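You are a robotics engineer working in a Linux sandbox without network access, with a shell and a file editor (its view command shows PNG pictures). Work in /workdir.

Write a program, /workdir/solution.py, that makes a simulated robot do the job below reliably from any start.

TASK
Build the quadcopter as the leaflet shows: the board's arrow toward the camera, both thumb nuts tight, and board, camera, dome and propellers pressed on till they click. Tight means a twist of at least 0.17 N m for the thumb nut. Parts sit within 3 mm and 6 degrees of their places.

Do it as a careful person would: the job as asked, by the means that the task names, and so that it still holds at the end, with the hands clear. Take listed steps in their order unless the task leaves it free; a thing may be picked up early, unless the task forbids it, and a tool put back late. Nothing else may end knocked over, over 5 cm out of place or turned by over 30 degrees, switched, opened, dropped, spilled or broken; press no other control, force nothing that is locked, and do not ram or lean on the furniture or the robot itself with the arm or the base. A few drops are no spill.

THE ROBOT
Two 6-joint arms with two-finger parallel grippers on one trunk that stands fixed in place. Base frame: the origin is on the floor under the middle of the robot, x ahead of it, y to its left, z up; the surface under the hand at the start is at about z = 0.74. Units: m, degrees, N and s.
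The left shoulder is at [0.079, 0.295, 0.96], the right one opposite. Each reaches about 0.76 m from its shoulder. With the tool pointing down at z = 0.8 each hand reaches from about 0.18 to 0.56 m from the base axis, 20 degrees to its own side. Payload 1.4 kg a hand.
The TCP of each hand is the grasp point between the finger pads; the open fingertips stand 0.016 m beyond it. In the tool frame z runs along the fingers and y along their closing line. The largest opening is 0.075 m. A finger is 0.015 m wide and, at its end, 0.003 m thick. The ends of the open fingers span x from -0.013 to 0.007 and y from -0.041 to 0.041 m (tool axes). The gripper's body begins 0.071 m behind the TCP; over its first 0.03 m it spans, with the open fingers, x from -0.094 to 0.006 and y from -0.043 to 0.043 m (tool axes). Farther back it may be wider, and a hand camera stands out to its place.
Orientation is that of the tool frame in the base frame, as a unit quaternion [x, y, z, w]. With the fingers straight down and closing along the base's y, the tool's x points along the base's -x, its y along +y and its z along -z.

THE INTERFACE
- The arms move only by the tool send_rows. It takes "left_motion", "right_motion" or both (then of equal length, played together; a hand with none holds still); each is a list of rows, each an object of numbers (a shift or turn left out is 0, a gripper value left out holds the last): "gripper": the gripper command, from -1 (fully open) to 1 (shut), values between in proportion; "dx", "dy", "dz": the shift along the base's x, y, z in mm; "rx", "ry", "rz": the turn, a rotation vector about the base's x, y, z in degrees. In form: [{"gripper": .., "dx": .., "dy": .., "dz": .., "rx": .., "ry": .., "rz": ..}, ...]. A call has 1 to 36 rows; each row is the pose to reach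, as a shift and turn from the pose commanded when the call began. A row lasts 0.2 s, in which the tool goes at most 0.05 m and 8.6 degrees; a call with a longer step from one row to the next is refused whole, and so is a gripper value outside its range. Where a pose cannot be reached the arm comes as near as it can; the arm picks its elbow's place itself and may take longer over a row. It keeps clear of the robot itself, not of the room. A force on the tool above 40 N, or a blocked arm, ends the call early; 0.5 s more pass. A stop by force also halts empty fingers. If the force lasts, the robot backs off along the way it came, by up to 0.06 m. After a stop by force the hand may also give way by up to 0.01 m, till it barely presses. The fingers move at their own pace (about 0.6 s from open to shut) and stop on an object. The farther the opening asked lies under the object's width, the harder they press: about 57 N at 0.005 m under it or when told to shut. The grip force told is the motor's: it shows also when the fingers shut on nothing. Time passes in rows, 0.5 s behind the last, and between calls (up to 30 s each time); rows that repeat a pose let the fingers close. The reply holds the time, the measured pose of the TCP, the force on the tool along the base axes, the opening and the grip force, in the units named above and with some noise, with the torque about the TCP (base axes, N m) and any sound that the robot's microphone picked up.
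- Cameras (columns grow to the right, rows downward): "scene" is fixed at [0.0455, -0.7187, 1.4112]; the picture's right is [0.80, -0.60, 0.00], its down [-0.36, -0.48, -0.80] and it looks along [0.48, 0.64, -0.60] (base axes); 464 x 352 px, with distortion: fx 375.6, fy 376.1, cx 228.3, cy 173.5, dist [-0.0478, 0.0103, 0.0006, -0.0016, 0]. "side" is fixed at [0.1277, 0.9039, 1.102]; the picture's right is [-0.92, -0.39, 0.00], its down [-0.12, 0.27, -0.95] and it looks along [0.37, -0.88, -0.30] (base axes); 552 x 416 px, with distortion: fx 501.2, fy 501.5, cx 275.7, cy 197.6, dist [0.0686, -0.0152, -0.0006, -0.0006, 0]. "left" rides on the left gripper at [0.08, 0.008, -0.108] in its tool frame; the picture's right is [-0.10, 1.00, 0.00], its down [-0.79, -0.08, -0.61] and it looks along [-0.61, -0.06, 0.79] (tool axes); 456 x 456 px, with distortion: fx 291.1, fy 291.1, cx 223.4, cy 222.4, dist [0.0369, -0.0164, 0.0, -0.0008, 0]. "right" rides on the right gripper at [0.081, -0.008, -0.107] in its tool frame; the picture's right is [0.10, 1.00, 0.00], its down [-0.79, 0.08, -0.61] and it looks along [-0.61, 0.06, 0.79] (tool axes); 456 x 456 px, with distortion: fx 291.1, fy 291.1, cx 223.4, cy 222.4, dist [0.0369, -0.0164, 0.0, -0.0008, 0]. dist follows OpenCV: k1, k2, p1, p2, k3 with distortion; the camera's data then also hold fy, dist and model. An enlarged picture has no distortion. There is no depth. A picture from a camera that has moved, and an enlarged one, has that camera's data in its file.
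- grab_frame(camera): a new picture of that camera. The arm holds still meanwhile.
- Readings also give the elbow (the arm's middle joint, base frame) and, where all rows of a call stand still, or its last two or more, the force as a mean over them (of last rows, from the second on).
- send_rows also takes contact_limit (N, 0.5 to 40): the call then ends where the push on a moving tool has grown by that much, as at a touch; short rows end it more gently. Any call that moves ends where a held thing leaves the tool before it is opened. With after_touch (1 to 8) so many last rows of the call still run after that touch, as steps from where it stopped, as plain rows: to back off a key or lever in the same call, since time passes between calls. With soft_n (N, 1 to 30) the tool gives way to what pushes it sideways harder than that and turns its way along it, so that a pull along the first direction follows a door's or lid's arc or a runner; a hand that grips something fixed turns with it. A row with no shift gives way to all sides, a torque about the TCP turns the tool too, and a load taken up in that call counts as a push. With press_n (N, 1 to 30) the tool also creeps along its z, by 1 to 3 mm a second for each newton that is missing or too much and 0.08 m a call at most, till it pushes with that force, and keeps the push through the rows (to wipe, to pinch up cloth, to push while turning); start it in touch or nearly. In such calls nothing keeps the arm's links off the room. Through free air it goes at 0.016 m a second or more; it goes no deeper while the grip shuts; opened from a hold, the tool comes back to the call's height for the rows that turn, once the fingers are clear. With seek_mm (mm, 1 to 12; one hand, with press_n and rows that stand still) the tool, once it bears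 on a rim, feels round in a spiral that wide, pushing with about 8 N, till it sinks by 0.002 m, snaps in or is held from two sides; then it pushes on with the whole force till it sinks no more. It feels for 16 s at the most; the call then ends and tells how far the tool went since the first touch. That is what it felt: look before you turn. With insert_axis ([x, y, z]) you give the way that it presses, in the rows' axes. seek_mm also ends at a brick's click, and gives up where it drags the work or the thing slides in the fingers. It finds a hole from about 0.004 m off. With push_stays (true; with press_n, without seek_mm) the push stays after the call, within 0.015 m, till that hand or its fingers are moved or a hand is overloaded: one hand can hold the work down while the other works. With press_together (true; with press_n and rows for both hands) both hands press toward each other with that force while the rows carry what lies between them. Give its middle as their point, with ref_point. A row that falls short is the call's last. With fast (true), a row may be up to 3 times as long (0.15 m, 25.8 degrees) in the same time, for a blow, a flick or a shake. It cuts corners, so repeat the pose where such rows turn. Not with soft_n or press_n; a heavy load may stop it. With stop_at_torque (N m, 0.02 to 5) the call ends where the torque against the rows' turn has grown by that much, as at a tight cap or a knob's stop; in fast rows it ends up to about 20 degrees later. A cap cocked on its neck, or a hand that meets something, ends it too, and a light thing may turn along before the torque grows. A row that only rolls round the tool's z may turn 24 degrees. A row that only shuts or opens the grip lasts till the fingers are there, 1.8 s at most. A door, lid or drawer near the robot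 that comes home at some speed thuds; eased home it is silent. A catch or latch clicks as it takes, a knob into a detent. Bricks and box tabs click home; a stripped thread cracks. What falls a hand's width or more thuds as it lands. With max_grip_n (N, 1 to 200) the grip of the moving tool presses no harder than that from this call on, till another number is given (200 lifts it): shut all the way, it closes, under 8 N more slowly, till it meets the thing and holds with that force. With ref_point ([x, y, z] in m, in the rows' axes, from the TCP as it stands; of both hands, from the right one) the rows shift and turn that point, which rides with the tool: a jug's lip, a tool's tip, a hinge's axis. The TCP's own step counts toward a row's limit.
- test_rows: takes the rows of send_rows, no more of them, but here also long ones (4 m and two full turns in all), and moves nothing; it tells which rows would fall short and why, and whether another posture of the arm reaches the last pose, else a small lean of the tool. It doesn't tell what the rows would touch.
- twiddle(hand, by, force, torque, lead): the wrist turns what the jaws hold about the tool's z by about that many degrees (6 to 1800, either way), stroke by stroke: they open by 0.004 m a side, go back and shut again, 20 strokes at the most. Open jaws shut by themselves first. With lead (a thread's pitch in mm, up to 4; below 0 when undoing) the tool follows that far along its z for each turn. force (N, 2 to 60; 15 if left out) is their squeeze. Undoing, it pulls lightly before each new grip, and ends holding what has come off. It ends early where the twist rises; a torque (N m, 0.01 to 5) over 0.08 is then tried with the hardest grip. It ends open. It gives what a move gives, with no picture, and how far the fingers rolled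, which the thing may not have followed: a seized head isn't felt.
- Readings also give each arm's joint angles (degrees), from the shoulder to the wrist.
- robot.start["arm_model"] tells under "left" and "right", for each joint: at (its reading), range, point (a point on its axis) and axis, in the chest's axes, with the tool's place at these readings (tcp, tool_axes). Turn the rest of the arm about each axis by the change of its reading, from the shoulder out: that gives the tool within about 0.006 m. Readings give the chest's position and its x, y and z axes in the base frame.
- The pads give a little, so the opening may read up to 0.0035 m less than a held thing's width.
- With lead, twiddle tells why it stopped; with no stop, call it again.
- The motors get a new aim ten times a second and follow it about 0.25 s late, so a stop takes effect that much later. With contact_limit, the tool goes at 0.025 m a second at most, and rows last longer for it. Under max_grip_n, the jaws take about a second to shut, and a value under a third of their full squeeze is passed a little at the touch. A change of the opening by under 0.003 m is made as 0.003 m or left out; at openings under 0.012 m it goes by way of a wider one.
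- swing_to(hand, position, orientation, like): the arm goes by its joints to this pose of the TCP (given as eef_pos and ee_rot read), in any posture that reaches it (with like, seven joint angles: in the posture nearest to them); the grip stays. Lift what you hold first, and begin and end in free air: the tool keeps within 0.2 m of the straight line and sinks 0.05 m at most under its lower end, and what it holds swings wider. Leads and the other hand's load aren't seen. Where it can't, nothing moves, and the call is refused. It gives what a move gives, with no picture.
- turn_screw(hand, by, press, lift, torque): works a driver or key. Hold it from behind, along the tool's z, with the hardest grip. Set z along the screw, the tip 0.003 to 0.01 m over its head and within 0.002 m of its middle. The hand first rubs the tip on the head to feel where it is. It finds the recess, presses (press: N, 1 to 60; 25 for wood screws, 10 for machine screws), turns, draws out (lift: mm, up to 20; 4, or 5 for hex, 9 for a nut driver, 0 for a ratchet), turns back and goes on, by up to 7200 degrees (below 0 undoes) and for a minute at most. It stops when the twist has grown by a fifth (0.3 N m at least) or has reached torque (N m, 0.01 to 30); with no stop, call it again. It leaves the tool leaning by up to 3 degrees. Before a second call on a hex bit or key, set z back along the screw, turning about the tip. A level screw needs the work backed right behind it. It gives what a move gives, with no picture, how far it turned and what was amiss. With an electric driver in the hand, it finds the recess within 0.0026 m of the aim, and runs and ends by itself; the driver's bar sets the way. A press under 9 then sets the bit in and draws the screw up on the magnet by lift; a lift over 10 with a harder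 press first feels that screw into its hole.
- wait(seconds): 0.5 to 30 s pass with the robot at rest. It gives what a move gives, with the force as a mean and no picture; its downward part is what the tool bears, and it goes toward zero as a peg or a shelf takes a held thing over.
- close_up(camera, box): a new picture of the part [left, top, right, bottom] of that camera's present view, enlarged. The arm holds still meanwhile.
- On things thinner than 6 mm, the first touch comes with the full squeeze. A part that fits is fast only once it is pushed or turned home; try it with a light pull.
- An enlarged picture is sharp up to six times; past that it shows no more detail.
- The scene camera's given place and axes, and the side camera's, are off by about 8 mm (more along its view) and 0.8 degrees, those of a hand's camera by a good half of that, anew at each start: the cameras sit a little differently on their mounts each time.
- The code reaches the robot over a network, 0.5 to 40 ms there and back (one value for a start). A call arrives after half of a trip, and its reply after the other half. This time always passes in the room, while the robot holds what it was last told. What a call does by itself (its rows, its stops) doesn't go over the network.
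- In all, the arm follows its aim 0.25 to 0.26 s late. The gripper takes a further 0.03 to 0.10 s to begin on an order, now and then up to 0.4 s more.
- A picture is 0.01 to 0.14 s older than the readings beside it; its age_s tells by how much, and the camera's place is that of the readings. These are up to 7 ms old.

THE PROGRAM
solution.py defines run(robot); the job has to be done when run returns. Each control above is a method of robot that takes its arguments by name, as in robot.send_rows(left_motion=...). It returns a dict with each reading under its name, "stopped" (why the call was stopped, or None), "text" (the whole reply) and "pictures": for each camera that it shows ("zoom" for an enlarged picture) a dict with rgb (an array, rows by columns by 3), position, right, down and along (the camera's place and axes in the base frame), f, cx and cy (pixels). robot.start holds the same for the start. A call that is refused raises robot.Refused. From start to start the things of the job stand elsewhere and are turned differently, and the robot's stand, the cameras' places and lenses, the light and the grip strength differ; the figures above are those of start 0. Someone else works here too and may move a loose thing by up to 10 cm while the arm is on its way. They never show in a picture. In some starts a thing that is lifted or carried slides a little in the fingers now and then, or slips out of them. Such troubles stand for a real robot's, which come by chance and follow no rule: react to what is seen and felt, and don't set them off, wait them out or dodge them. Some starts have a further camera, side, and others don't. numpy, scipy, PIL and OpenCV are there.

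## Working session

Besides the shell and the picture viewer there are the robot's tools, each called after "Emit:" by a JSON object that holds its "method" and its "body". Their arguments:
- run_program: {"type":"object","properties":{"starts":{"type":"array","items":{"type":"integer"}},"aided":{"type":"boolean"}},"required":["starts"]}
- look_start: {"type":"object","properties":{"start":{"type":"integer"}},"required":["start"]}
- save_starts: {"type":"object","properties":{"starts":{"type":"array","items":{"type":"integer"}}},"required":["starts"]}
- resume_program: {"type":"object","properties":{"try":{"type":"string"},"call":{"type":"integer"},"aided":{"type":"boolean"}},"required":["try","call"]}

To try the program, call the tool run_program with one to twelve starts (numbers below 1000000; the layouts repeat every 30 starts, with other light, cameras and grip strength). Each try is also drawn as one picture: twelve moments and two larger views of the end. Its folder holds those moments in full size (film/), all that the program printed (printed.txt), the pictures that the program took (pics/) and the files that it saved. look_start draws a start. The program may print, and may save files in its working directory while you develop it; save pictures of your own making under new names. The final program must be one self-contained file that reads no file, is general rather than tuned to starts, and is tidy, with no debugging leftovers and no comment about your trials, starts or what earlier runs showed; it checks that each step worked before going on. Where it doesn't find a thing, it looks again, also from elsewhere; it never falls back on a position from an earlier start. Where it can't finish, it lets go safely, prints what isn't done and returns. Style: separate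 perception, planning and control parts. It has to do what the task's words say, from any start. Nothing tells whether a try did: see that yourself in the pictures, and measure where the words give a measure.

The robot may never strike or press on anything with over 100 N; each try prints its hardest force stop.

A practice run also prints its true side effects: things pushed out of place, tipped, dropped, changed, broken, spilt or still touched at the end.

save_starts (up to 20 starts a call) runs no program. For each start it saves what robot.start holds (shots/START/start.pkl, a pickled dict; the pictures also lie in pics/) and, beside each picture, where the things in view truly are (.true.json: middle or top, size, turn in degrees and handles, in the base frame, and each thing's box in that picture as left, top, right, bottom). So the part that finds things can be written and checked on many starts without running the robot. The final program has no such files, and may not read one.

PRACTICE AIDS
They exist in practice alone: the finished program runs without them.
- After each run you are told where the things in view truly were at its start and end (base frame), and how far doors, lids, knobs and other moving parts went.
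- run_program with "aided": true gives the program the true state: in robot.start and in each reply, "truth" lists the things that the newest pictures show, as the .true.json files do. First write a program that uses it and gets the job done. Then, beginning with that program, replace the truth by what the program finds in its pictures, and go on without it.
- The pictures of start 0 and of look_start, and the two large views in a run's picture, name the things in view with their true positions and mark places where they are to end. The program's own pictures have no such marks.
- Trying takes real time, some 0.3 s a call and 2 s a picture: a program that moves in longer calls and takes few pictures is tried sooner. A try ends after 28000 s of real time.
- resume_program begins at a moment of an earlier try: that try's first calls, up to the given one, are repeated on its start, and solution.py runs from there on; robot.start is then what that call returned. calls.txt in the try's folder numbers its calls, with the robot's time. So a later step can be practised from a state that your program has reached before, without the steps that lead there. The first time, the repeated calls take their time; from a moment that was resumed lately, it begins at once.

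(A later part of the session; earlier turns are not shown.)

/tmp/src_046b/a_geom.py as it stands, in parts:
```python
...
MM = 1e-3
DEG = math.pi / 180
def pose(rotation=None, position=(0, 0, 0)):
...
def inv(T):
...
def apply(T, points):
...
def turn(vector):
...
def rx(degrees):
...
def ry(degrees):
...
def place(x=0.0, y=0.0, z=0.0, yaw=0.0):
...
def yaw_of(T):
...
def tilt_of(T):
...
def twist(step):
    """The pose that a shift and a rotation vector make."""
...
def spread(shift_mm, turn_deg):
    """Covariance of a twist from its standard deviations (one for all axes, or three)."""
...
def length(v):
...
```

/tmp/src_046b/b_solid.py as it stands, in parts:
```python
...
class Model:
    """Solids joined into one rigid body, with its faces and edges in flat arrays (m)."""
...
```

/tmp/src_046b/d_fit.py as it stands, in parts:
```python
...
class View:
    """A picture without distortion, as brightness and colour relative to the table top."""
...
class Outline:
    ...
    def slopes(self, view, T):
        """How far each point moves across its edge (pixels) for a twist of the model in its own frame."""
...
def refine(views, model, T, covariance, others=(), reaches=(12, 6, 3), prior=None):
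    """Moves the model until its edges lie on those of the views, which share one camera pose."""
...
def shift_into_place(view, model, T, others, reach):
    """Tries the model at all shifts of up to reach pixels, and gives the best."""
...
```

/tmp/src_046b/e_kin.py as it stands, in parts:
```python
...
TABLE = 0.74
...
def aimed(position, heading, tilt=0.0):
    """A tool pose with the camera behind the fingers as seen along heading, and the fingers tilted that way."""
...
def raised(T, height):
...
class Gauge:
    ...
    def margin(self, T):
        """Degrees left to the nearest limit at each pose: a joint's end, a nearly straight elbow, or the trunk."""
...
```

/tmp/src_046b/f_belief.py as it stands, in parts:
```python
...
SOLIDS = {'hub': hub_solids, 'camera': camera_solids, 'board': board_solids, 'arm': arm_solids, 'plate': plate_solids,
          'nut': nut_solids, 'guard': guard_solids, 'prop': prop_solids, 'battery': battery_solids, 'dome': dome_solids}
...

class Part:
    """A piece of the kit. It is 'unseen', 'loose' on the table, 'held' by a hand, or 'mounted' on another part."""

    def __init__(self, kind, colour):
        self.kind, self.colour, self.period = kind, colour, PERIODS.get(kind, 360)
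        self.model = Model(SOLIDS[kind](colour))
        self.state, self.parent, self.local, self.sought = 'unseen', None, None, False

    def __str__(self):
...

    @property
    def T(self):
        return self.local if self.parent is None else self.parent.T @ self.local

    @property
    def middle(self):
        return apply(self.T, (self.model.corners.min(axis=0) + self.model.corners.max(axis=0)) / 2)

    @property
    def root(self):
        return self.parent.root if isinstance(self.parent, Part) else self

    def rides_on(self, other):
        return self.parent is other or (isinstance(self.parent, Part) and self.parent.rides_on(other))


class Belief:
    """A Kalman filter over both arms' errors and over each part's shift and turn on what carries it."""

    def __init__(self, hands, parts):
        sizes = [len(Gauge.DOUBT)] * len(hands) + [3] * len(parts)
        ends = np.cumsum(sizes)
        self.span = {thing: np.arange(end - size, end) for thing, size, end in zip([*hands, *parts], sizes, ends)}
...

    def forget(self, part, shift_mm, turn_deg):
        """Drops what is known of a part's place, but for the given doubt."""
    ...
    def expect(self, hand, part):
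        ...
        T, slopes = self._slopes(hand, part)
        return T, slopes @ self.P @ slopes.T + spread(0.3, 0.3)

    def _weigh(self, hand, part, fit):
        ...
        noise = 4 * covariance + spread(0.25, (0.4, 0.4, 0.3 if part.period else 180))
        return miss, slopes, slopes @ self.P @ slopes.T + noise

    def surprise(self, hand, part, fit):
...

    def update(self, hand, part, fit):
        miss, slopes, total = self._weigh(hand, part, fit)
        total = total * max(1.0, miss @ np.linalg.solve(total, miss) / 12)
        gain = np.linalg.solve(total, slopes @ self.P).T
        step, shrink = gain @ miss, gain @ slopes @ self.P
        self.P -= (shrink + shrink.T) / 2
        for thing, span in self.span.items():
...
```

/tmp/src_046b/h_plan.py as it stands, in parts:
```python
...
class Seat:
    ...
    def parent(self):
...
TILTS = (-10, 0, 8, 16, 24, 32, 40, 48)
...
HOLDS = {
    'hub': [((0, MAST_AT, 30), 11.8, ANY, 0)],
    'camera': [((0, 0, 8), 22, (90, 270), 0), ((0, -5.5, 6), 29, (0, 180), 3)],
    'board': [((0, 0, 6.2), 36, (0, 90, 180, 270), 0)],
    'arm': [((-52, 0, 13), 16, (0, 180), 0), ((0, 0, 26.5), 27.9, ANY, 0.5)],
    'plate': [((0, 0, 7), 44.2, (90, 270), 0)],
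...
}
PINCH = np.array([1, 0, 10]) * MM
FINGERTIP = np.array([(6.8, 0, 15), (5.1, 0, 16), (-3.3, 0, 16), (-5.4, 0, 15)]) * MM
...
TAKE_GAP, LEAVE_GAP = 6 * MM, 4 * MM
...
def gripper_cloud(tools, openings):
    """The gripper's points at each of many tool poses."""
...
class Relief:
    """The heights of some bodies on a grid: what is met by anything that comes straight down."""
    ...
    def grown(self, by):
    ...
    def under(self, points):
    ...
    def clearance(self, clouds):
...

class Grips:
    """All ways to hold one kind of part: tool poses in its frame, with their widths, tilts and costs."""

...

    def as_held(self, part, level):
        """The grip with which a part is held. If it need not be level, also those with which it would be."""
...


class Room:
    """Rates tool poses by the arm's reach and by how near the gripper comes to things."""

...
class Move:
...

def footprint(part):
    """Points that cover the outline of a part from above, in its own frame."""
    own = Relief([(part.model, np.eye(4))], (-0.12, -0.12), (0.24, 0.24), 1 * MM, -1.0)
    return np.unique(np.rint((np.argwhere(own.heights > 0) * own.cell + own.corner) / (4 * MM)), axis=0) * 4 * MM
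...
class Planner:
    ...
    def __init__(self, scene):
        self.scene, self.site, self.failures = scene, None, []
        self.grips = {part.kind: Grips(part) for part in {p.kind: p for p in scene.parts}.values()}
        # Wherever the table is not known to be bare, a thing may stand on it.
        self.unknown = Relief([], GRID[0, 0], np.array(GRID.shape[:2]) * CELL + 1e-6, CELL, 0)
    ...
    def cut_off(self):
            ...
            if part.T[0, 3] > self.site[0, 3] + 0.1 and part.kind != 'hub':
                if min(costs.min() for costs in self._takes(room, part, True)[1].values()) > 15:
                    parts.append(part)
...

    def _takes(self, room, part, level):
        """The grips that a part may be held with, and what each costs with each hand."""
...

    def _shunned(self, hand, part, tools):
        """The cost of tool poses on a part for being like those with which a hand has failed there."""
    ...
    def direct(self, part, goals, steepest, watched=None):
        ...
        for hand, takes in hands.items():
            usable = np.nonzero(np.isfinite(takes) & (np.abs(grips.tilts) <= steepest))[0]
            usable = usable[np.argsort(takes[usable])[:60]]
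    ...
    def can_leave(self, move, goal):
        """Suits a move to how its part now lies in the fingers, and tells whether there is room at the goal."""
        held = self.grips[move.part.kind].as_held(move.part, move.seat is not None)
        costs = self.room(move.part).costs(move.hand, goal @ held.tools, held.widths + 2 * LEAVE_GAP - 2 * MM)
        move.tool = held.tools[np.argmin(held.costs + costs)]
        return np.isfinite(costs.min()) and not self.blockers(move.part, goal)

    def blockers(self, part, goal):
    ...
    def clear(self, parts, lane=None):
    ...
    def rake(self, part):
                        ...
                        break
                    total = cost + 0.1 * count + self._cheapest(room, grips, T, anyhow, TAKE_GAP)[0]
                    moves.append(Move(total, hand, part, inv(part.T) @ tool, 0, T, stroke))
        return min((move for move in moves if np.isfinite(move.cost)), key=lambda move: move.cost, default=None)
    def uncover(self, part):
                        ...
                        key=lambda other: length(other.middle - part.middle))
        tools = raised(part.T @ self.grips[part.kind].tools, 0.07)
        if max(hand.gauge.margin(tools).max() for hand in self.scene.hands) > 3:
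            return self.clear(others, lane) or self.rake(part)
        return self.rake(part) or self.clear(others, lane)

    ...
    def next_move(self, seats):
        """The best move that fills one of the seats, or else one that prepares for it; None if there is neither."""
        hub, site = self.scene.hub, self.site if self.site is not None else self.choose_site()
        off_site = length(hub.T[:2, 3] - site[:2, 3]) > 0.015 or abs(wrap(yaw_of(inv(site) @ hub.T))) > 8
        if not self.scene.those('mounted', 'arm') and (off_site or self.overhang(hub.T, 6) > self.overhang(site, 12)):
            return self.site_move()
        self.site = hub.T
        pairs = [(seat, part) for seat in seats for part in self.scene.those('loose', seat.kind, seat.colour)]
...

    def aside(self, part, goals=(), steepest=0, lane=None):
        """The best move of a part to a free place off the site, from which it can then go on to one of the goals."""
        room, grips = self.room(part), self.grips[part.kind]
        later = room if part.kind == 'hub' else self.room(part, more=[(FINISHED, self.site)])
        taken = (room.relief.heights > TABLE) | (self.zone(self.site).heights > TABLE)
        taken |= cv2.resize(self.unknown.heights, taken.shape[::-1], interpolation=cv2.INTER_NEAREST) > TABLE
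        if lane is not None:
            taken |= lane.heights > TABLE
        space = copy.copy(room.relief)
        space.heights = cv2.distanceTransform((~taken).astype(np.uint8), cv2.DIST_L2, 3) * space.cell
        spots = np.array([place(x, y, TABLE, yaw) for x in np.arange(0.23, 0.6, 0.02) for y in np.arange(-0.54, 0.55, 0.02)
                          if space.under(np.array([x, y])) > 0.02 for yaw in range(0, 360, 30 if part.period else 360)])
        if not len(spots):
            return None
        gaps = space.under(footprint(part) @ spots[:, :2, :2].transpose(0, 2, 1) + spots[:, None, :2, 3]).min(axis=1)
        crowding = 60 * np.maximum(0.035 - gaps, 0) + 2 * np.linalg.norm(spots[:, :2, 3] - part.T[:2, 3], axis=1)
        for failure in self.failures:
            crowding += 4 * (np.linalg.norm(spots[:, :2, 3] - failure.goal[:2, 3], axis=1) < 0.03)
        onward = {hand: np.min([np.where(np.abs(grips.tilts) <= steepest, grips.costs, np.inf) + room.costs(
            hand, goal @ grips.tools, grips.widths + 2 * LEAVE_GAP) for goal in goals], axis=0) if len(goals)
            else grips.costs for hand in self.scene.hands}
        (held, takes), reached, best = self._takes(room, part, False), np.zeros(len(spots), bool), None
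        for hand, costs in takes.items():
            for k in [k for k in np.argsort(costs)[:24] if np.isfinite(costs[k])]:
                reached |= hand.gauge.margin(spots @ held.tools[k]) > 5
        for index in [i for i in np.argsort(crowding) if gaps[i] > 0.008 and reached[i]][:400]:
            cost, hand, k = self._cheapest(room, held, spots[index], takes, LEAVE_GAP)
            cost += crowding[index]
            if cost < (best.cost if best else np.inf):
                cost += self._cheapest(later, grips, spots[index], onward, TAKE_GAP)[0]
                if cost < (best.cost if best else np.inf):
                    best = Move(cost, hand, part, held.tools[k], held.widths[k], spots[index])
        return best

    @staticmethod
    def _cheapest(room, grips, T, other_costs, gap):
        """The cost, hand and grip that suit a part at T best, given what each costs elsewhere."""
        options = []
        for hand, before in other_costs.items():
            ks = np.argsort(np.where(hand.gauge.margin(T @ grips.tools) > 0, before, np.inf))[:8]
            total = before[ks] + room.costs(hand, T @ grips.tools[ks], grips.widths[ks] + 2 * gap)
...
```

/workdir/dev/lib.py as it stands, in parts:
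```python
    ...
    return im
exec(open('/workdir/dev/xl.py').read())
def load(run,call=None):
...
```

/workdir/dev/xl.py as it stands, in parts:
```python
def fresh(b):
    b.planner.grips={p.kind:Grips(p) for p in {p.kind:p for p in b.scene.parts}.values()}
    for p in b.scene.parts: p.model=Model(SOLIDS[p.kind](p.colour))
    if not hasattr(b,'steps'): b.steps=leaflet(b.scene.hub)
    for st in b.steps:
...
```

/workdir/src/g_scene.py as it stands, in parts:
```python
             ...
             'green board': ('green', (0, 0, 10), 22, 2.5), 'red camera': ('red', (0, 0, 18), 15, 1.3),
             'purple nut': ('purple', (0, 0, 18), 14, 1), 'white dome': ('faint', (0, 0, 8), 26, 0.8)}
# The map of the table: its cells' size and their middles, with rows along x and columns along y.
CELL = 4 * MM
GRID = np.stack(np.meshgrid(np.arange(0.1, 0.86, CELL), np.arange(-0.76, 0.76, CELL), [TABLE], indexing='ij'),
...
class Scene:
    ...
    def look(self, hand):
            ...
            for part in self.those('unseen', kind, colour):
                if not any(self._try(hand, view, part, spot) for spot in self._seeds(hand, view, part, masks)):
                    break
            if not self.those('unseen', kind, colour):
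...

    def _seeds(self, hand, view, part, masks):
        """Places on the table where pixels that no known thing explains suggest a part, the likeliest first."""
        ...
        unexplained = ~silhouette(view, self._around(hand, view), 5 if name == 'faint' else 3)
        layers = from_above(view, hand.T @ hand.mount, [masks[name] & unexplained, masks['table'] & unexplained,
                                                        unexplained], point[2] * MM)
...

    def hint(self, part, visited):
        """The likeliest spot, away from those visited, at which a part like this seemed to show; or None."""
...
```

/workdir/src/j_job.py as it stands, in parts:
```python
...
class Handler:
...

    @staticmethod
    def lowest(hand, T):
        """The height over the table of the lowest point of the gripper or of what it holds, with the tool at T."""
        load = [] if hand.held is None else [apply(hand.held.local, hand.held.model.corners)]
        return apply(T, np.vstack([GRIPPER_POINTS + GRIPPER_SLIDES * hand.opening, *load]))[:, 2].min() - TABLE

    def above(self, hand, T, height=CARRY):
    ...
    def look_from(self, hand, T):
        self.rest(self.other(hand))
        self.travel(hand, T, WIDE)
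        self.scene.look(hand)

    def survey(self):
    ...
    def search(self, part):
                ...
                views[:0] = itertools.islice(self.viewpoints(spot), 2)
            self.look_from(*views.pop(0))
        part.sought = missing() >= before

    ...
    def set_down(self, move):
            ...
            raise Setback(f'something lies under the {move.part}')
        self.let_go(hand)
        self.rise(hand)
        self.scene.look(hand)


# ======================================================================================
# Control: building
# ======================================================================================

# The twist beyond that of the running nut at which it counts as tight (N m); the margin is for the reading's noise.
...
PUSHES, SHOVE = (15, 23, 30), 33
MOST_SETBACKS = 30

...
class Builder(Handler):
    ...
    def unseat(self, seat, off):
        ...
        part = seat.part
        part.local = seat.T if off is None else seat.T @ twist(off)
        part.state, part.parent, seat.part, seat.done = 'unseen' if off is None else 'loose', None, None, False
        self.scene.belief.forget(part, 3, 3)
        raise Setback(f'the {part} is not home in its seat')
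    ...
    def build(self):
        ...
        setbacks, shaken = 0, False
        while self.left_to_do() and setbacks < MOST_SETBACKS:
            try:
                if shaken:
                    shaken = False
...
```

```bash
cd /workdir; export OMP_NUM_THREADS=1 OPENBLAS_NUM_THREADS=1; cat > /tmp/f2.py <<'E'
exec(open('/workdir/dev/lib.py').read())
def lies_of(model, period):
    turns = {0: [rx(90)], 180: [rx(90), ry(90)]}.get(period, [rx(90), rx(-90), ry(90), ry(-90)])
    turns = [rx(0)] + [R for R in turns if np.ptp(model.corners @ R[2]) < 0.045] + [rx(180)]
    return [pose(R, (0, 0, -(model.corners @ R[2]).min())) for R in turns]
def seeds(self,hand,view,tell,masks):
    old=TELLTALES['x']=tell
    return self._seeds(hand,view,'x',masks)
ims=[]
for run,snap,cs,at in (('046_start177',1579,(1619,1631,1634),(.376,-.295)),('045_start203',397,(409,413,416),(.39,.255))):
    pm=picmap(run); b=load(run,snap); sc=b.scene
    part=min(sc.those('loose','arm','white'),key=lambda p:length(p.T[:2,3]-at)); part.state='unseen'; last=part.middle
    if '177' in run: sc.those(None,'plate')[0].state='unseen'
    for c in cs:
        p=pic(pm[c]); h=b.hands[0 if pm[c].endswith('left.json') else 1]; view=View(p,h.white); h.read=camera_pose(p)@inv(h.told_mount); h.opening=.075
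        t0=time.time(); camera=h.T@h.mount; others=sc._around(h,view); masks=colour_masks(view); trials=[]
        for tell in (TELLTALES[str(part)],('faint',(-25,0,15),50,1.5)):
            ss=[s for s in seeds(sc,h,view,tell,masks) if length((s-last)[:2])<.15][:3]; print(tell[0],np.array(ss)*100)
            for spot in ss:
                reach=.03*view.f/apply(inv(camera),spot)[2]
                for lie,yaw in itertools.product(lies_of(part.model,part.period),range(0,360,15)):
                    T=place(z=TABLE,yaw=yaw)@lie; T[:2,3]+=spot[:2]-apply(T,np.array(tell[1])*MM)[:2]
                    trials.append(shift_into_place(view,part.model,inv(camera)@T,others[:1],reach))
        if not trials: continue
        best=sorted(trials,key=lambda t:-t.score*t.count**.5)[:8]
        fits=[refine([view],part.model,t.T,spread(8,15),others,(10,6,4,3)) for t in best]
        for t,f in zip(best,fits):
            W=camera@f.T; print(c,f'{t.score:.2f} {t.count:.0f} -> {f.score:.2f} {f.count:.0f}',W[:3,3]*100,W[2,:3],'low',round((apply(W,part.model.corners)[:,2].min()-TABLE)*1000),'col %.2f'%colour_match(view,part.model,f.T,others)[0])
        f=max(fits,key=lambda f:f.score); print('time',time.time()-t0)
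        im=overlay(view,[(part.model,f.T)],3,False); lo,hi=frame_of(view,part.model,f.T); x,y=np.clip((lo+hi)/2*3,220,456*3-220).astype(int); ims.append(im[y-220:y+220,x-220:x+220])
cv2.imwrite('v/a.png',tile(ims,3))
E
python3 /tmp/f2.py
```

```text
dark [[ 38.4 -28.4  77.3]
 [ 38.4 -42.4  77.3]]
faint [[ 39.6 -26.8  75.5]
 [ 38.8 -42.8  75.5]]
1619 0.50 64 -> 0.86 57 [ 38.55 -26.95  75.69] [0.08 1.   0.04] low -3 col 0.97
1619 0.48 64 -> 0.86 56 [ 38.53 -26.95  75.74] [0.09 1.   0.04] low -3 col 0.97
1619 0.43 67 -> 0.58 53 [ 39.19 -26.92  74.99] [ 0.29 -0.96 -0.  ] low -23 col 0.99
1619 0.45 60 -> 0.46 61 [ 38.29 -27.1   76.34] [-0.03  0.99 -0.11] low 1 col 0.74
1619 0.35 97 -> 0.24 92 [ 39.03 -25.99  75.94] [-0.17 -0.98  0.11] low -1 col 0.85
1619 0.35 92 -> 0.25 91 [ 39.3  -26.21  75.85] [-0.08 -0.98  0.19] low -1 col 0.84
1619 0.29 133 -> 0.26 114 [ 37.44 -25.36  73.35] [ 0.17 -0.07  0.98] low -15 col 0.87
1619 0.33 99 -> 0.29 60 [ 42.42 -26.8   75.14] [-0.04  0.99 -0.17] low -13 col 0.85
time 0.9240593910217285
dark [[ 38.8 -29.2  77.3]
 [ 42.  -30.4  77.3]
 [ 38.4 -43.2  77.3]]
faint [[ 39.6 -26.8  75.5]
 [ 53.6 -36.   75.5]
 [ 38.8 -42.8  75.5]]
1631 0.56 64 -> 0.86 57 [ 38.61 -26.91  75.64] [0.09 1.   0.03] low -4 col 0.98
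1631 0.46 66 -> 0.85 56 [ 38.59 -26.9   75.64] [0.08 1.   0.04] low -4 col 0.98
1631 0.46 63 -> 0.46 63 [ 50.73 -32.29  76.43] [-0.01  1.    0.06] low 4 col 0.56
1631 0.45 63 -> 0.59 55 [ 38.09 -27.74  77.18] [-0.23  0.97 -0.07] low 10 col 0.82
1631 0.41 74 -> 0.33 66 [ 40.58 -33.72  76.32] [-0.16 -0.99  0.02] low 3 col 0.90
1631 0.42 69 -> 0.34 61 [ 40.43 -32.68  75.51] [ 0.03 -0.98 -0.18] low -9 col 0.92
1631 0.33 109 -> 0.32 94 [ 44.42 -28.14  76.07] [-0.07  1.   -0.05] low -1 col 0.79
1631 0.31 116 -> 0.26 104 [ 40.53 -26.33  75.99] [-0.01 -1.    0.08] low 0 col 0.84
time 1.1856749057769775
dark []
faint [[ 40.  -27.6  75.5]
 [ 40.  -42.8  75.5]]
1634 0.51 64 -> 0.65 54 [ 37.71 -27.13  77.43] [ 0.23  0.97 -0.05] low 5 col 0.98
1634 0.47 67 -> 0.62 47 [ 38.77 -27.22  75.62] [-0.1   0.99  0.07] low -4 col 0.82
1634 0.43 66 -> 0.41 50 [ 39.79 -24.66  77.57] [ 0.11 -0.89 -0.44] low 5 col 0.67
1634 0.40 64 -> 0.32 50 [ 40.52 -25.33  77.18] [-0.21 -0.96 -0.19] low 7 col 0.58
1634 0.35 74 -> 0.35 63 [ 41.31 -26.45  75.21] [-0.09  1.   -0.02] low -9 col 0.88
1634 0.26 132 -> 0.30 112 [ 38.73 -25.12  74.38] [-0.15 -0.2   0.97] low -1 col 0.82
1634 0.36 68 -> 0.45 61 [ 39.26 -27.16  76.18] [-0.11  0.96  0.25] low 2 col 0.73
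1634 0.38 59 -> 0.38 57 [ 42.   -26.73  75.87] [-0.13  0.98 -0.14] low -5 col 0.87
time 0.48076415061950684
dark [[40.4 20.  77.3]
 [39.2 36.  77.3]
 [36.8 21.6 77.3]]
faint [[37.6 23.2 75.5]
 [43.6 34.8 75.5]]
409 0.47 61 -> 0.80 47 [41.84 22.83 76.12] [-0.05  0.99 -0.1 ] low -1 col 0.98
409 0.48 55 -> 0.28 52 [41.31 37.84 77.22] [ 0.04 -0.98 -0.2 ] low 8 col 0.18
409 0.51 49 -> 0.58 50 [41.5  22.95 76.13] [-0.24 -0.97 -0.03] low 0 col 0.87
409 0.45 60 -> 0.34 55 [43.06 37.55 78.35] [-0.11 -0.99 -0.05] low 22 col 0.26
409 0.42 69 -> 0.26 63 [41.4  37.17 77.65] [ 0.04 -1.   -0.02] low 16 col 0.47
409 0.45 60 -> 0.80 49 [41.95 22.72 76.28] [ 0.02  1.   -0.05] low 1 col 0.97
409 0.47 54 -> 0.62 47 [43.2  21.95 75.46] [-0.12 -0.99  0.04] low -6 col 0.89
409 0.50 47 -> 0.35 49 [40.87 37.74 77.44] [-0.17 -0.96 -0.22] low 9 col 0.23
time 1.0278878211975098
dark [[40.4 32.4 77.3]
 [40.4 19.6 77.3]
 [35.6 20.  77.3]]
faint [[42.4 23.6 75.5]
 [45.6 32.8 75.5]
 [28.8 38.  75.5]]
413 0.40 137 -> 0.78 114 [42.62 22.63 75.84] [ 0.12  0.99 -0.  ] low -2 col 0.80
413 0.43 108 -> 0.79 117 [42.57 22.5  75.98] [ 0.14  0.99 -0.  ] low -1 col 0.80
413 0.50 62 -> 0.50 78 [39.86 16.01 76.55] [0.08 0.98 0.19] low 6 col 0.52
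413 0.50 64 -> 0.54 85 [39.58 16.09 76.46] [-0.23 -0.95  0.22] low 5 col 0.42
413 0.47 63 -> 0.53 62 [39.21 17.66 75.97] [ 0.07 -1.   -0.03] low -1 col 0.49
413 0.46 63 -> 0.50 67 [38.38 17.95 76.49] [ 0.15 -0.99 -0.06] low 3 col 0.48
413 0.34 114 -> 0.64 96 [43.13 22.97 75.5 ] [ 0.04 -1.   -0.03] low -6 col 0.74
413 0.42 66 -> 0.41 63 [33.73 18.79 76.19] [ 0.03  1.   -0.02] low 1 col 0.42
time 1.1975202560424805
dark []
faint []
```

View /workdir/v/a.png

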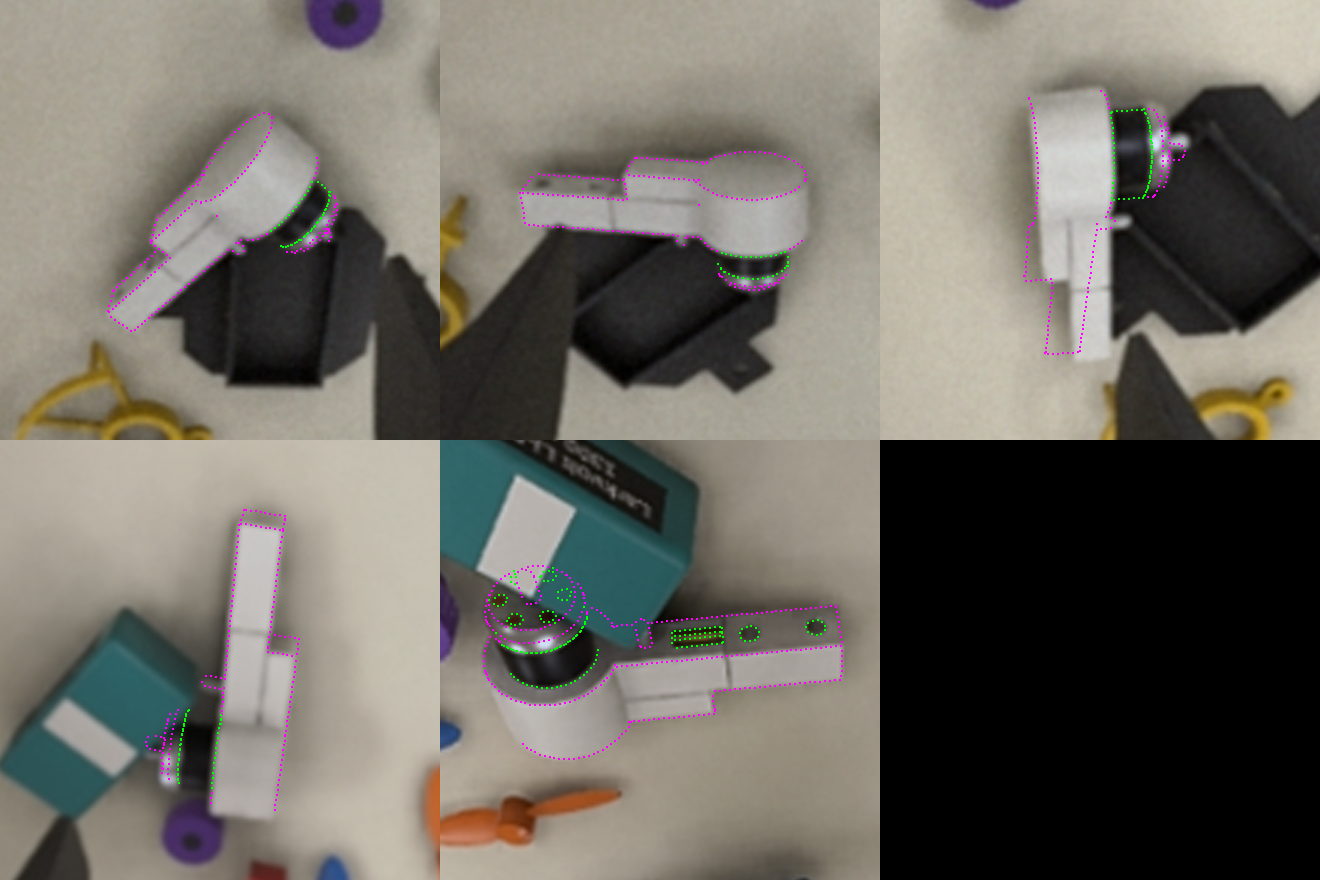

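```bash
cd /workdir; export OMP_NUM_THREADS=1 OPENBLAS_NUM_THREADS=1; python3 - <<'E'
import sys; sys.path.insert(0,'/workdir/dev')
from ed import *
# ---- belief
sub('f_belief.py','''class Part:
''','''def lies_of(model, period):
    """The ways in which a model may lie at z = 0: upright, on a side that does not leave it too high, upside down."""
    sides = {0: [rx(90)], 180: [rx(90), ry(90)]}.get(period, [rx(90), rx(-90), ry(90), ry(-90)])
    turns = [np.eye(3), *[R for R in sides if np.ptp(model.corners @ R[2]) < 0.045], rx(180)]
    return [pose(R, (0, 0, -(model.corners @ R[2]).min())) for R in turns]


class Part:
''')
sub('f_belief.py',"""        self.model = Model(SOLIDS[kind](colour))
""","""        self.model = Model(SOLIDS[kind](colour))
        self.lies = lies_of(self.model, self.period)
""")
sub('f_belief.py','''    def rides_on(self, other):''','''    @property
    def askew(self):
        """Whether it is loose, but does not stand upright on the table."""
        return self.state == 'loose' and (tilt_of(self.local) > 1 or self.local[2, 3] > TABLE + 1 * MM)

    @property
    def fallen(self):
        return self.state == 'loose' and tilt_of(self.local) > 20

    def lie_at(self, T):
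        """Notes where it lies loose; if that is nearly upright on the table, it is taken to be so exactly."""
        upright = tilt_of(T) < 5 and T[2, 3] < TABLE + 5 * MM
        self.state, self.parent, self.local = 'loose', None, place(*T[:2, 3], TABLE, yaw_of(T)) if upright else T

    def rides_on(self, other):''')
sub('f_belief.py','''    """A Kalman filter over both arms' errors and over each part's shift and turn on what carries it."""
''','''    """A Kalman filter over both arms' errors and over each part's shift and turn on what carries it.

    A part that lies askew has more freedom than that, and is simply taken to be where it was last seen.
    """
''')
sub('f_belief.py',"slopes.T + spread(0.3, 0.3)","slopes.T + (spread(2, 3) if part.askew else spread(0.3, 0.3))")
sub('f_belief.py',"""        return miss, slopes, slopes @ self.P @ slopes.T + noise
""","""        return miss, slopes, slopes @ self.P @ slopes.T + noise + spread(2, 3) * part.askew
""")
sub('f_belief.py',"""    def update(self, hand, part, fit):
""","""    def update(self, hand, part, fit):
        if part.askew:
            part.lie_at(hand.T @ hand.mount @ fit.T)
            self.forget(part, 2, 3)
            return
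""")
# ---- scene
sub('g_scene.py',"""             'purple nut': ('purple', (0, 0, 18), 14, 1), 'white dome': ('faint', (0, 0, 8), 26, 0.8)}
""","""             'purple nut': ('purple', (0, 0, 18), 14, 1), 'white dome': ('faint', (0, 0, 8), 26, 0.8)}
WHITE_BODY = ('faint', (-25, 0, 15), 50, 1.5)
""")
sub('g_scene.py',"""                if not any(self._try(hand, view, part, spot) for spot in self._seeds(hand, view, part, masks)):
""","""                spots = self._seeds(hand, TELLTALES[str(part)], masks, self._around(hand, view))
                if not any(self._try(hand, view, part, spot) for spot in spots):
""")
cut('g_scene.py',"    def _seeds(self, hand, view, part, masks):","        layers = from_above(",'''    @staticmethod
    def _seeds(hand, telltale, masks, known):
        """Places on the table where pixels that no known body explains suggest a part, the likeliest first."""
        view, (name, point, radius, least) = hand.view, telltale
        unexplained = ~silhouette(view, known, 5 if name == 'faint' else 3)
''')
sub('g_scene.py','''    def hint(self, part, visited):''','''    def _guesses(self, hand, part):
        """Poses in a hand's camera for a part that was lost: in each lie, on the table or on other things."""
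        camera, masks = hand.T @ hand.mount, colour_masks(hand.view)
        for telltale in [TELLTALES[str(part)]] + [WHITE_BODY] * (str(part) == 'white arm'):
            unlike = [other for other in self.parts if telltale[0] in HUES and other.colour != part.colour]
            spots = self._seeds(hand, telltale, masks, self._around(hand, hand.view, unlike))
            nearest = sorted(spots, key=lambda spot: length(spot - part.middle))[:3]
            for spot, lie, height in itertools.product(nearest, part.lies, (0, 0.022, 0.044)):
                point, ray = apply(lie, np.array(telltale[1]) * MM), spot - camera[:3, 3]
                at = spot + ray * (TABLE + height + point[2] - spot[2]) / ray[2]
                for yaw in range(0, 360 if abs(lie[2, 2]) < 0.5 else part.period or 1, 15):
                    yield inv(camera) @ place(*at, yaw) @ pose(None, -point) @ lie

    def find_askew(self, hand, part):
        """Searches a hand's last view for a lost part that may have fallen over, or onto other things."""
        view, model, others = hand.view, part.model, self._around(hand, hand.view)
        trials = [shift_into_place(view, model, T, others[:1], 0.03 * view.f / T[2, 3])
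                  for T in self._guesses(hand, part) if T[2, 3] > 0.05]
        fits = [refine([view], model, trial.T, spread(8, 15), others, (10, 6, 4, 3))
                for trial in sorted(trials, key=lambda trial: -trial.score * trial.count ** 0.5)[:14]]
        fits = [fit for fit in fits if fit.score > FOUND and fit.count > 20
                and min(colour_match(view, model, fit.T, others)) > 0.55]
        log('askew?', part, len(trials), [round(fit.score, 2) for fit in fits])
        if fits:
            best = sorted(fits, key=lambda fit: -fit.score)[:5]
            zoom = self._zoom(hand, model, best[0].T)
            fit = max((refine([zoom], model, fit.T, spread(8, 10), others, (16, 12, 8, 5, 3)) for fit in best),
                      key=lambda fit: fit.score * min(fit.count, 60))
            T = hand.T @ hand.mount @ fit.T
            log('askew', part, fit.score, fit.count, T[:3, 3] * 100, tilt_of(T), (apply(T, model.corners)[:, 2].min() - TABLE) / MM)
            show(self, hand, zoom, 'askew', [(model, fit.T)])
            if fit.score > 0.66 and fit.count > 40 and -8 * MM < apply(T, model.corners)[:, 2].min() - TABLE < 0.06:
                part.lie_at(T)
                part.sought = False
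                self.belief.forget(part, 4, 4)

    def hint(self, part, visited):''')
# ---- plan
sub('h_plan.py',"""PINCH = np""","""# Where a part that lies on its side may also be pinched between its top and its bottom: the middle and the width (mm).
HOLDS_ACROSS = {'arm': [((-40, 0, 12.2), 24.4)], 'battery': [((-13, 0, 15), 30), ((13, 0, 15), 30)],
                'camera': [((0, 0, 12), 24)], 'nut': [((0, 0, 10.5), 21)], 'prop': [((0, 0, 8), 16)],
                'dome': [((0, 0, 8), 16)], 'board': [((0, 0, 6), 12)]}
# The turns of the tool (degrees) with which a part may be set down on an edge, to drop onto its base when let go.
SLANTS = [(0, pitch, 0) for pitch in (0, -6, 6, -12, 12, -20, 20, -30, 30)] + [(-35, 0, 0), (35, 0, 0)]
PINCH = np""")
cut('h_plan.py',"class Grips:","class Room:",'''def steepness(tools):
    """The whole degrees by which each tool points away from straight down."""
    return np.rint(np.degrees(np.arccos(np.clip(-tools[:, 2, 2], -1, 1))))


def upright_holds(kind):
    """Tool poses on a part that stands upright, with their widths and costs."""
    for (point, width, headings, cost), tilt in itertools.product(HOLDS[kind], TILTS):
        for heading in headings:
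            R = aimed((0, 0, 0), heading, tilt)[:3, :3]
            offset = np.r_[(R @ PINCH)[:2], (FINGERTIP @ R[2]).min()]
            yield pose(R, np.array(point) * MM - offset), width * MM, cost + (tilt < 0)


def fallen_holds(kind):
    """Tool poses on a part from all round, with their widths and costs."""
    pinches = [(place(*np.add(point, (0, 0, up)) * MM, heading), width, cost)
               for point, width, headings, cost in HOLDS[kind] for heading in headings for up in (4, 8)]
    pinches += [(pose(rx(side), np.array(point) * MM), width, 0)
                for point, width in HOLDS_ACROSS.get(kind, ()) for side in (-90, 90)]
    for (T, width, cost), pitch in itertools.product(pinches, range(0, 360, 10)):
        yield T @ pose(ry(pitch)) @ pose(None, -PINCH), width * MM, cost


class Grips:
    """Ways to hold a part: the tool's poses in its frame on taking it and on leaving it, the widths and the costs."""

    def __init__(self, model, picks, widths, costs, tools=None):
        self.model, self.picks, self.widths, self.costs = model, np.array(picks), np.array(widths), np.array(costs)
        self.tools = self.picks if tools is None else tools

    @classmethod
    def of_loose(cls, part, holds, lie):
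        """Those holds at which the open fingers come straight down past the part itself when it lies so."""
        lie, grips = pose(lie[:3, :3]), cls(part.model, *zip(*holds))
        grips = grips.only(steepness(lie @ grips.picks) < 55)
        grips.costs = grips.costs + steepness(lie @ grips.picks) / 12
        own = Relief([(part.model, lie)], (-0.12, -0.12), (0.24, 0.24), 0.5 * MM, -1.0).grown(1.5 * MM)
        return grips.only(np.all([own.clearance(gripper_cloud(lie @ grips.picks, grips.widths + 2 * gap)) > 1 * MM
                                  for gap in (3 * MM, TAKE_GAP)], axis=0))

    @classmethod
    def of_held(cls, part):
        return cls(part.model, [inv(part.local)], [part.parent.opening], [0.0])

    def only(self, keep):
        return Grips(self.model, self.picks[keep], self.widths[keep], self.costs[keep], self.tools[keep])

    def slanted(self, lie):
        """These grips at each slant that keeps the gripper over the table while it leaves the part to lie so."""
        lie, n = pose(lie[:3, :3]), len(self.picks)
        grips, floor = self.only(np.tile(np.arange(n), len(SLANTS))), apply(lie, self.model.corners)[:, 2].min()
        tools = lie @ grips.picks @ np.repeat([pose(turn(np.array(slant) * DEG)) for slant in SLANTS], n, axis=0)
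        poses = tools @ np.linalg.inv(grips.picks)
        tools[:, 2, 3] += floor - (poses[:, 2, :3] @ self.model.corners.T).min(axis=1) - poses[:, 2, 3]
        grips.tools = inv(lie) @ tools
        grips.costs = grips.costs + np.repeat(np.linalg.norm(SLANTS, axis=1), n) / 3 + steepness(tools) / 24
        grips = grips.only(steepness(tools) < 65)
        return grips.only(gripper_cloud(lie @ grips.tools, grips.widths + 2 * LEAVE_GAP)[..., 2].min(axis=1) > floor - 3 * MM)


''')
sub('h_plan.py','''def footprint(part):
    """Points that cover the outline of a part from above, in its own frame."""
    own = Relief([(part.model, np.eye(4))],''','''def footprint(part, lie):
    """Points that cover the outline of a part from above when it lies so."""
    own = Relief([(part.model, lie)],''')
sub('h_plan.py',"""        self.grips = {part.kind: Grips(part) for part in {p.kind: p for p in scene.parts}.values()}
""","""        self.grips = {kind: Grips.of_loose(part, upright_holds(kind), np.eye(4))
                      for kind, part in {part.kind: part for part in scene.parts}.items()}
""")
sub('h_plan.py',"self._takes(room, part, True)[1]","self._takes(room, part)[1]")
cut('h_plan.py',"    def _takes(self","    def _shunned(",'''    def _takes(self, room, part, lie=None):
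        """The grips that a part may be held with, to be seated or else to be left in a lie, and each hand's costs."""
        if part.state == 'held':
            grips = Grips.of_held(part) if lie is None else Grips.of_held(part).slanted(lie)
            return grips, {part.parent: grips.costs}
        grips = self.grips[part.kind]
        if part.fallen and lie is not None:
            grips = Grips.of_loose(part, fallen_holds(part.kind), part.T).slanted(lie)
        return grips, {hand: grips.costs + room.costs(hand, part.T @ grips.picks, grips.widths + 2 * TAKE_GAP)
                       + self._shunned(hand, part, grips.picks) for hand in self.scene.hands}

''')
sub('h_plan.py',"self._takes(room, part, True)","self._takes(room, part)")
sub('h_plan.py',"np.isfinite(takes) & (np.abs(grips.tilts) <= steepest)","np.isfinite(takes) & (steepness(grips.tools) <= steepest)")
sub('h_plan.py',"""        held = self.grips[move.part.kind].as_held(move.part, move.seat is not None)
        costs = self.room(move.part).costs(move.hand, goal @ held.tools, held.widths + 2 * LEAVE_GAP - 2 * MM)
        move.tool = held.tools[np.argmin(held.costs + costs)]
        return np.isfinite(costs.min()) and not self.blockers(move.part, goal)
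""","""        room = self.room(move.part)
        held = self._takes(room, move.part, None if move.seat else goal)[0]
        costs = held.costs + room.costs(move.hand, goal @ held.tools, held.widths + 2 * LEAVE_GAP - 2 * MM)
        if not np.isfinite(costs).any():
            return False
        move.tool = held.tools[np.argmin(costs)]
        return not self.blockers(move.part, goal)
""")
sub('h_plan.py',"""        tools = raised(part.T @ self.grips[part.kind].tools, 0.07)
        if max(""","""        tools = raised(part.T @ self.grips[part.kind].tools, 0.07)
        if part.fallen:
            return self.clear(others, lane)
        if max(""")
sub('h_plan.py',"""        hub, site = self.scene.hub, self.site if self.site is not None else self.choose_site()
""","""        hub, site = self.scene.hub, self.site if self.site is not None else self.choose_site()
        move = self.clear([part for part in self.scene.parts if part.askew and part is not hub])
        if move:
            return move
""")
cut('h_plan.py',"    def aside(self","    @staticmethod\n    def _cheapest",'''    def aside(self, part, goals=(), steepest=0, lane=None):
        """The best move of a part to a free place off the site, from which it can then go on to one of the goals.

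        A fallen part is stood up there if that can be done, and else laid on a side from which it can be done next.
        """
        room, grips, hands = self.room(part), self.grips[part.kind], self.scene.hands
        onward = {hand: grips.costs for hand in hands}
        if len(goals) and not part.fallen:
            costs = np.where(steepness(grips.tools) <= steepest, grips.costs, np.inf)
            onward = {hand: costs + np.min([room.costs(hand, goal @ grips.tools, grips.widths + 2 * LEAVE_GAP)
                                            for goal in goals], axis=0) for hand in hands}
        move = self._lay(room, part, part.lies[0], lane, grips, onward)
        for lie in part.lies[1:-1] if part.fallen or part.state == 'held' else ():
            if move is None:
                grips = Grips.of_loose(part, fallen_holds(part.kind), lie).slanted(part.lies[0])
                move = self._lay(room, part, lie, lane, grips, {hand: grips.costs for hand in hands})
        return move

    def _places(self, room, part, lie, lane):
        """The poses in which a part may lie free of other things, the best first, and their costs."""
        taken = (room.relief.heights > TABLE) | (self.zone(self.site).heights > TABLE)
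        taken |= cv2.resize(self.unknown.heights, taken.shape[::-1], interpolation=cv2.INTER_NEAREST) > TABLE
        if lane is not None:
            taken |= lane.heights > TABLE
        space = copy.copy(room.relief)
        space.heights = cv2.distanceTransform((~taken).astype(np.uint8), cv2.DIST_L2, 3) * space.cell
        yaws = range(0, 360, 30 if part.period or part.fallen or part.state == 'held' else 360)
        spots = np.reshape([place(x, y, TABLE, yaw) for x in np.arange(0.23, 0.6, 0.02) for y in np.arange(-0.54, 0.55, 0.02)
                            if space.under(np.array([x, y])) > 0.02 for yaw in yaws], (-1, 4, 4))
        gaps = space.under(footprint(part, lie) @ spots[:, :2, :2].transpose(0, 2, 1) + spots[:, None, :2, 3]).min(axis=1)
        costs = 60 * np.maximum(0.035 - gaps, 0) + 2 * np.linalg.norm(spots[:, :2, 3] - part.T[:2, 3], axis=1)
        for failure in self.failures:
            costs += 4 * (np.linalg.norm(spots[:, :2, 3] - failure.goal[:2, 3], axis=1) < 0.03)
        order = np.array([k for k in np.argsort(costs) if gaps[k] > 0.008], int)
        return spots[order] @ lie, costs[order]

    def _lay(self, room, part, lie, lane, grips, onward):
        """The best move of a part to a free place, given the grips for taking it again and what they cost from then on."""
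        later = room if part.kind == 'hub' else self.room(part, more=[(FINISHED, self.site)])
        (held, takes), (spots, crowding) = self._takes(room, part, lie), self._places(room, part, lie, lane)
        reached, best = np.zeros(len(spots), bool), None
        for hand, costs in takes.items():
            for k in [k for k in np.argsort(costs)[:24] if np.isfinite(costs[k])]:
                reached |= hand.gauge.margin(spots @ held.tools[k]) > 5
        for index in np.nonzero(reached)[0][:400] if len(grips.picks) else ():
            cost, hand, k = self._cheapest(room, spots[index] @ held.tools, held.widths + 2 * LEAVE_GAP, takes)
            cost += crowding[index]
            if cost < (best.cost if best else np.inf):
                cost += self._cheapest(later, spots[index] @ grips.picks, grips.widths + 2 * TAKE_GAP, onward)[0]
                if cost < (best.cost if best else np.inf):
                    best = Move(cost, hand, part, held.picks[k], held.widths[k], spots[index])
        return best

''')
cut('h_plan.py',"    def _cheapest(room",None,'''    def _cheapest(room, tools, openings, other_costs):
        """The least cost of some tool poses, given what each costs elsewhere, with its hand and its index."""
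        options = []
        for hand, before in other_costs.items():
            ks = np.argsort(np.where(hand.gauge.margin(tools) > 0, before, np.inf))[:8]
            total = before[ks] + room.costs(hand, tools[ks], openings[ks])
            options.append((total.min(), hand, ks[np.argmin(total)]))
        return min(options, key=lambda option: option[0])
''')
sub('h_plan.py',"""                    total = cost + 0.1 * count + self._cheapest(room, grips, T, anyhow, TAKE_GAP)[0]
                    moves.append(Move(total, hand""","""                    taking = self._cheapest(room, T @ grips.tools, grips.widths + 2 * TAKE_GAP, anyhow)[0]
                    moves.append(Move(cost + 0.1 * count + taking, hand""")
# ---- job
sub('j_job.py',"""            self.look_from(*views.pop(0))
""","""            hand, T = views.pop(0)
            self.look_from(hand, T)
            if missing() >= before and part.state == 'unseen' and part.local is not None:
                self.scene.find_askew(hand, part)
""")
sub('j_job.py',"""        self.rest(self.other(hand))
        self.travel(hand, goal() @ move.tool)
""","""        self.rest(self.other(hand))
        self.planner.can_leave(move, goal())
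        self.travel(hand, goal() @ move.tool)
""")
sub('j_job.py',"""        self.let_go(hand)
        self.rise(hand)
        self.scene.look(hand)
""","""        self.let_go(hand)
        if tilt_of(move.goal) > 20:
            move.part.state, move.part.local = 'unseen', move.goal
        if abs(hand.T[2, 1]) > 0.5:
            # One finger is under the part, and has to be drawn out first.
            self.go(hand, hand.T @ place(z=-0.03), free=False)
        self.rise(hand)
        self.scene.look(hand)
""")
sub('j_job.py',"""        part.local = seat.T if off is None else seat.T @ twist(off)
        part.state, part.parent, seat.part, seat.done = 'unseen' if off is None else 'loose', None, None, False
""","""        part.local = seat.T if off is None else seat.T @ twist(off)
        part.state, part.parent, seat.part, seat.done = 'unseen' if off is None else 'loose', None, None, False
""")
sub('j_job.py',"MOST_SETBACKS = 30","MOST_STEPS, MOST_SETBACKS = 160, 30")
sub('j_job.py',"""        while self.left_to_do() and setbacks < MOST_SETBACKS:
            try:
""","""        for _ in range(MOST_STEPS):
            if not self.left_to_do() or setbacks >= MOST_SETBACKS:
                return
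            try:
""")
sub('/workdir/dev/xl.py',"""    b.planner.grips={p.kind:Grips(p) for p in {p.kind:p for p in b.scene.parts}.values()}
    for p in b.scene.parts: p.model=Model(SOLIDS[p.kind](p.colour))
""","""    for p in b.scene.parts: p.model=Model(SOLIDS[p.kind](p.colour)); p.lies=lies_of(p.model,p.period)
    b.planner.grips={p.kind:Grips.of_loose(p,upright_holds(p.kind),np.eye(4)) for p in {p.kind:p for p in b.scene.parts}.values()}
""")
E
grep -n "tilts\|as_held\|Grips(" src/*.py dev/simplan.py; cat dev/simplan.py dev/simall.sh
```

```text
src/h_plan.py:192:        return Grips(self.model, self.picks[keep], self.widths[keep], self.costs[keep], self.tools[keep])
exec(open('/workdir/dev/lib.py').read())
def nudge(b,p,rng):
    P=b.planner; rel=P.room(p).relief.grown(.004)
    for _ in range(30):
        a=rng.uniform(0,6.28); T=pose(None,np.array([np.cos(a),np.sin(a),0])*rng.uniform(.04,.1))@p.T; f=apply(T,np.c_[footprint(p),np.zeros(len(footprint(p)))])
        if rel.under(f).max()<TABLE and P.unknown.under(f).max()<TABLE and min(length((h.linkage.foot-T[:3,3])[:2]) for h in b.hands)<max(.62,min(length((h.linkage.foot-p.T[:3,3])[:2]) for h in b.hands)): p.local=T; return True
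def simulate(run,call=None,pics=None,quiet=False,seed=None):
    rng=np.random.default_rng(seed); done=set()
    b=load(run,call)
    if run.startswith('041') and call is None: remap(b,'/workdir/runs/'+run)
    P=b.planner; sc=b.scene; out=[]; n=0; t0=time.time()
    for p in sc.those('unseen'): p.state='loose'; p.local=place(.33,-.48,TABLE,0)
    while b.left_to_do() and n<90:
        seats=b.left_to_do()[0]; n+=1
        placed=next((s for s in seats if s.part),None)
        if placed:
            if placed.kind=='nut':
                hand=b.hands[0] if placed.T[1,3]>sc.hub.T[1,3] else b.hands[1]
                if P.steadying(b.other(hand),placed.part.T[:3,3]) is None: out.append('NOHOLD')
                if not [h for h in range(180,-181,-5) if hand.gauge.margin(on_nut(placed.part,h))>4]: out.append('NOHEAD')
            placed.done=True; continue
        m=P.next_move(seats)
        if m is None:
            out.append(f'STUCK {seats[0]}'); 
            if pics is not None: pics.append(topview(b))
            break
        if seed is not None and id(m.part) not in done and rng.random()<.25:
            done.add(id(m.part))
            if nudge(b,m.part,rng): out.append('~'+m.part.kind); continue
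        p=m.part; tilt=180-tilt_of(m.tool)
        if m.stroke is not None:
            out.append(f'RAKE {p.kind} c{m.cost:.0f} t{tilt:.0f} L{length(m.stroke)*1e3:.0f} turn{yaw_of(inv(p.T)@m.goal):.0f}')
            if pics is not None: pics.append(topview(b,[(p.model,m.goal),(gripper_model(0),p.T@m.tool)]))
        elif not m.seat: out.append(f'{p.kind}>{tilt:.0f}')
        elif m.cost>7: out.append(f'{p.kind}!{m.cost:.0f}')
        if m.seat:
            s=m.seat; s.turn_like(m.goal); s.part=p; s.done=p.kind!='nut'; p.state='mounted'; p.parent=s.parent; p.local=s.local
        else: p.local=m.goal
    print(run,n,(P.site[:2,3]*1000).round(),f'{time.time()-t0:.0f}s',' '.join(out),flush=True); return b
if __name__=='__main__':
    pics=[]
    for r in sys.argv[2:]: simulate(r,pics=pics,seed=(int(os.environ['SEED'])*1000+int(r.split('start')[1])) if 'SEED' in os.environ else None)
    for i,p in enumerate(pics): cv2.imwrite(f'/tmp/sp_{sys.argv[1]}_{i}.png',p)
#!/bin/bash
# simall.sh : planner dry run on one snapshot of each of the 30 layouts
cd /workdir; export OMP_NUM_THREADS=1 OPENBLAS_NUM_THREADS=1; rm -f /tmp/sp_[ab]_*
A="044_start150 044_start151 044_start152 031_start33 044_start154 044_start155 042_start126 044_start157 042_start128 042_start129 044_start160 031_start41 031_start42 041_start103 041_start104"
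B="042_start135 044_start136 044_start137 041_start108 041_start109 042_start140 044_start141 041_start112 044_start173 042_start144 041_start115 044_start176 041_start117 042_start118 042_start119"
python3 dev/simplan.py a $A > /tmp/a.txt 2>&1 &
python3 dev/simplan.py b $B > /tmp/b.txt 2>&1; wait
cat /tmp/a.txt /tmp/b.txt | sed -E 's/RAKE (\w+) c([0-9]+) t[0-9]+ L([0-9]+) turn-?[0-9]+/R:\1\/\3/g; s/_start/:/' | cut -c1-${W:-230}
```

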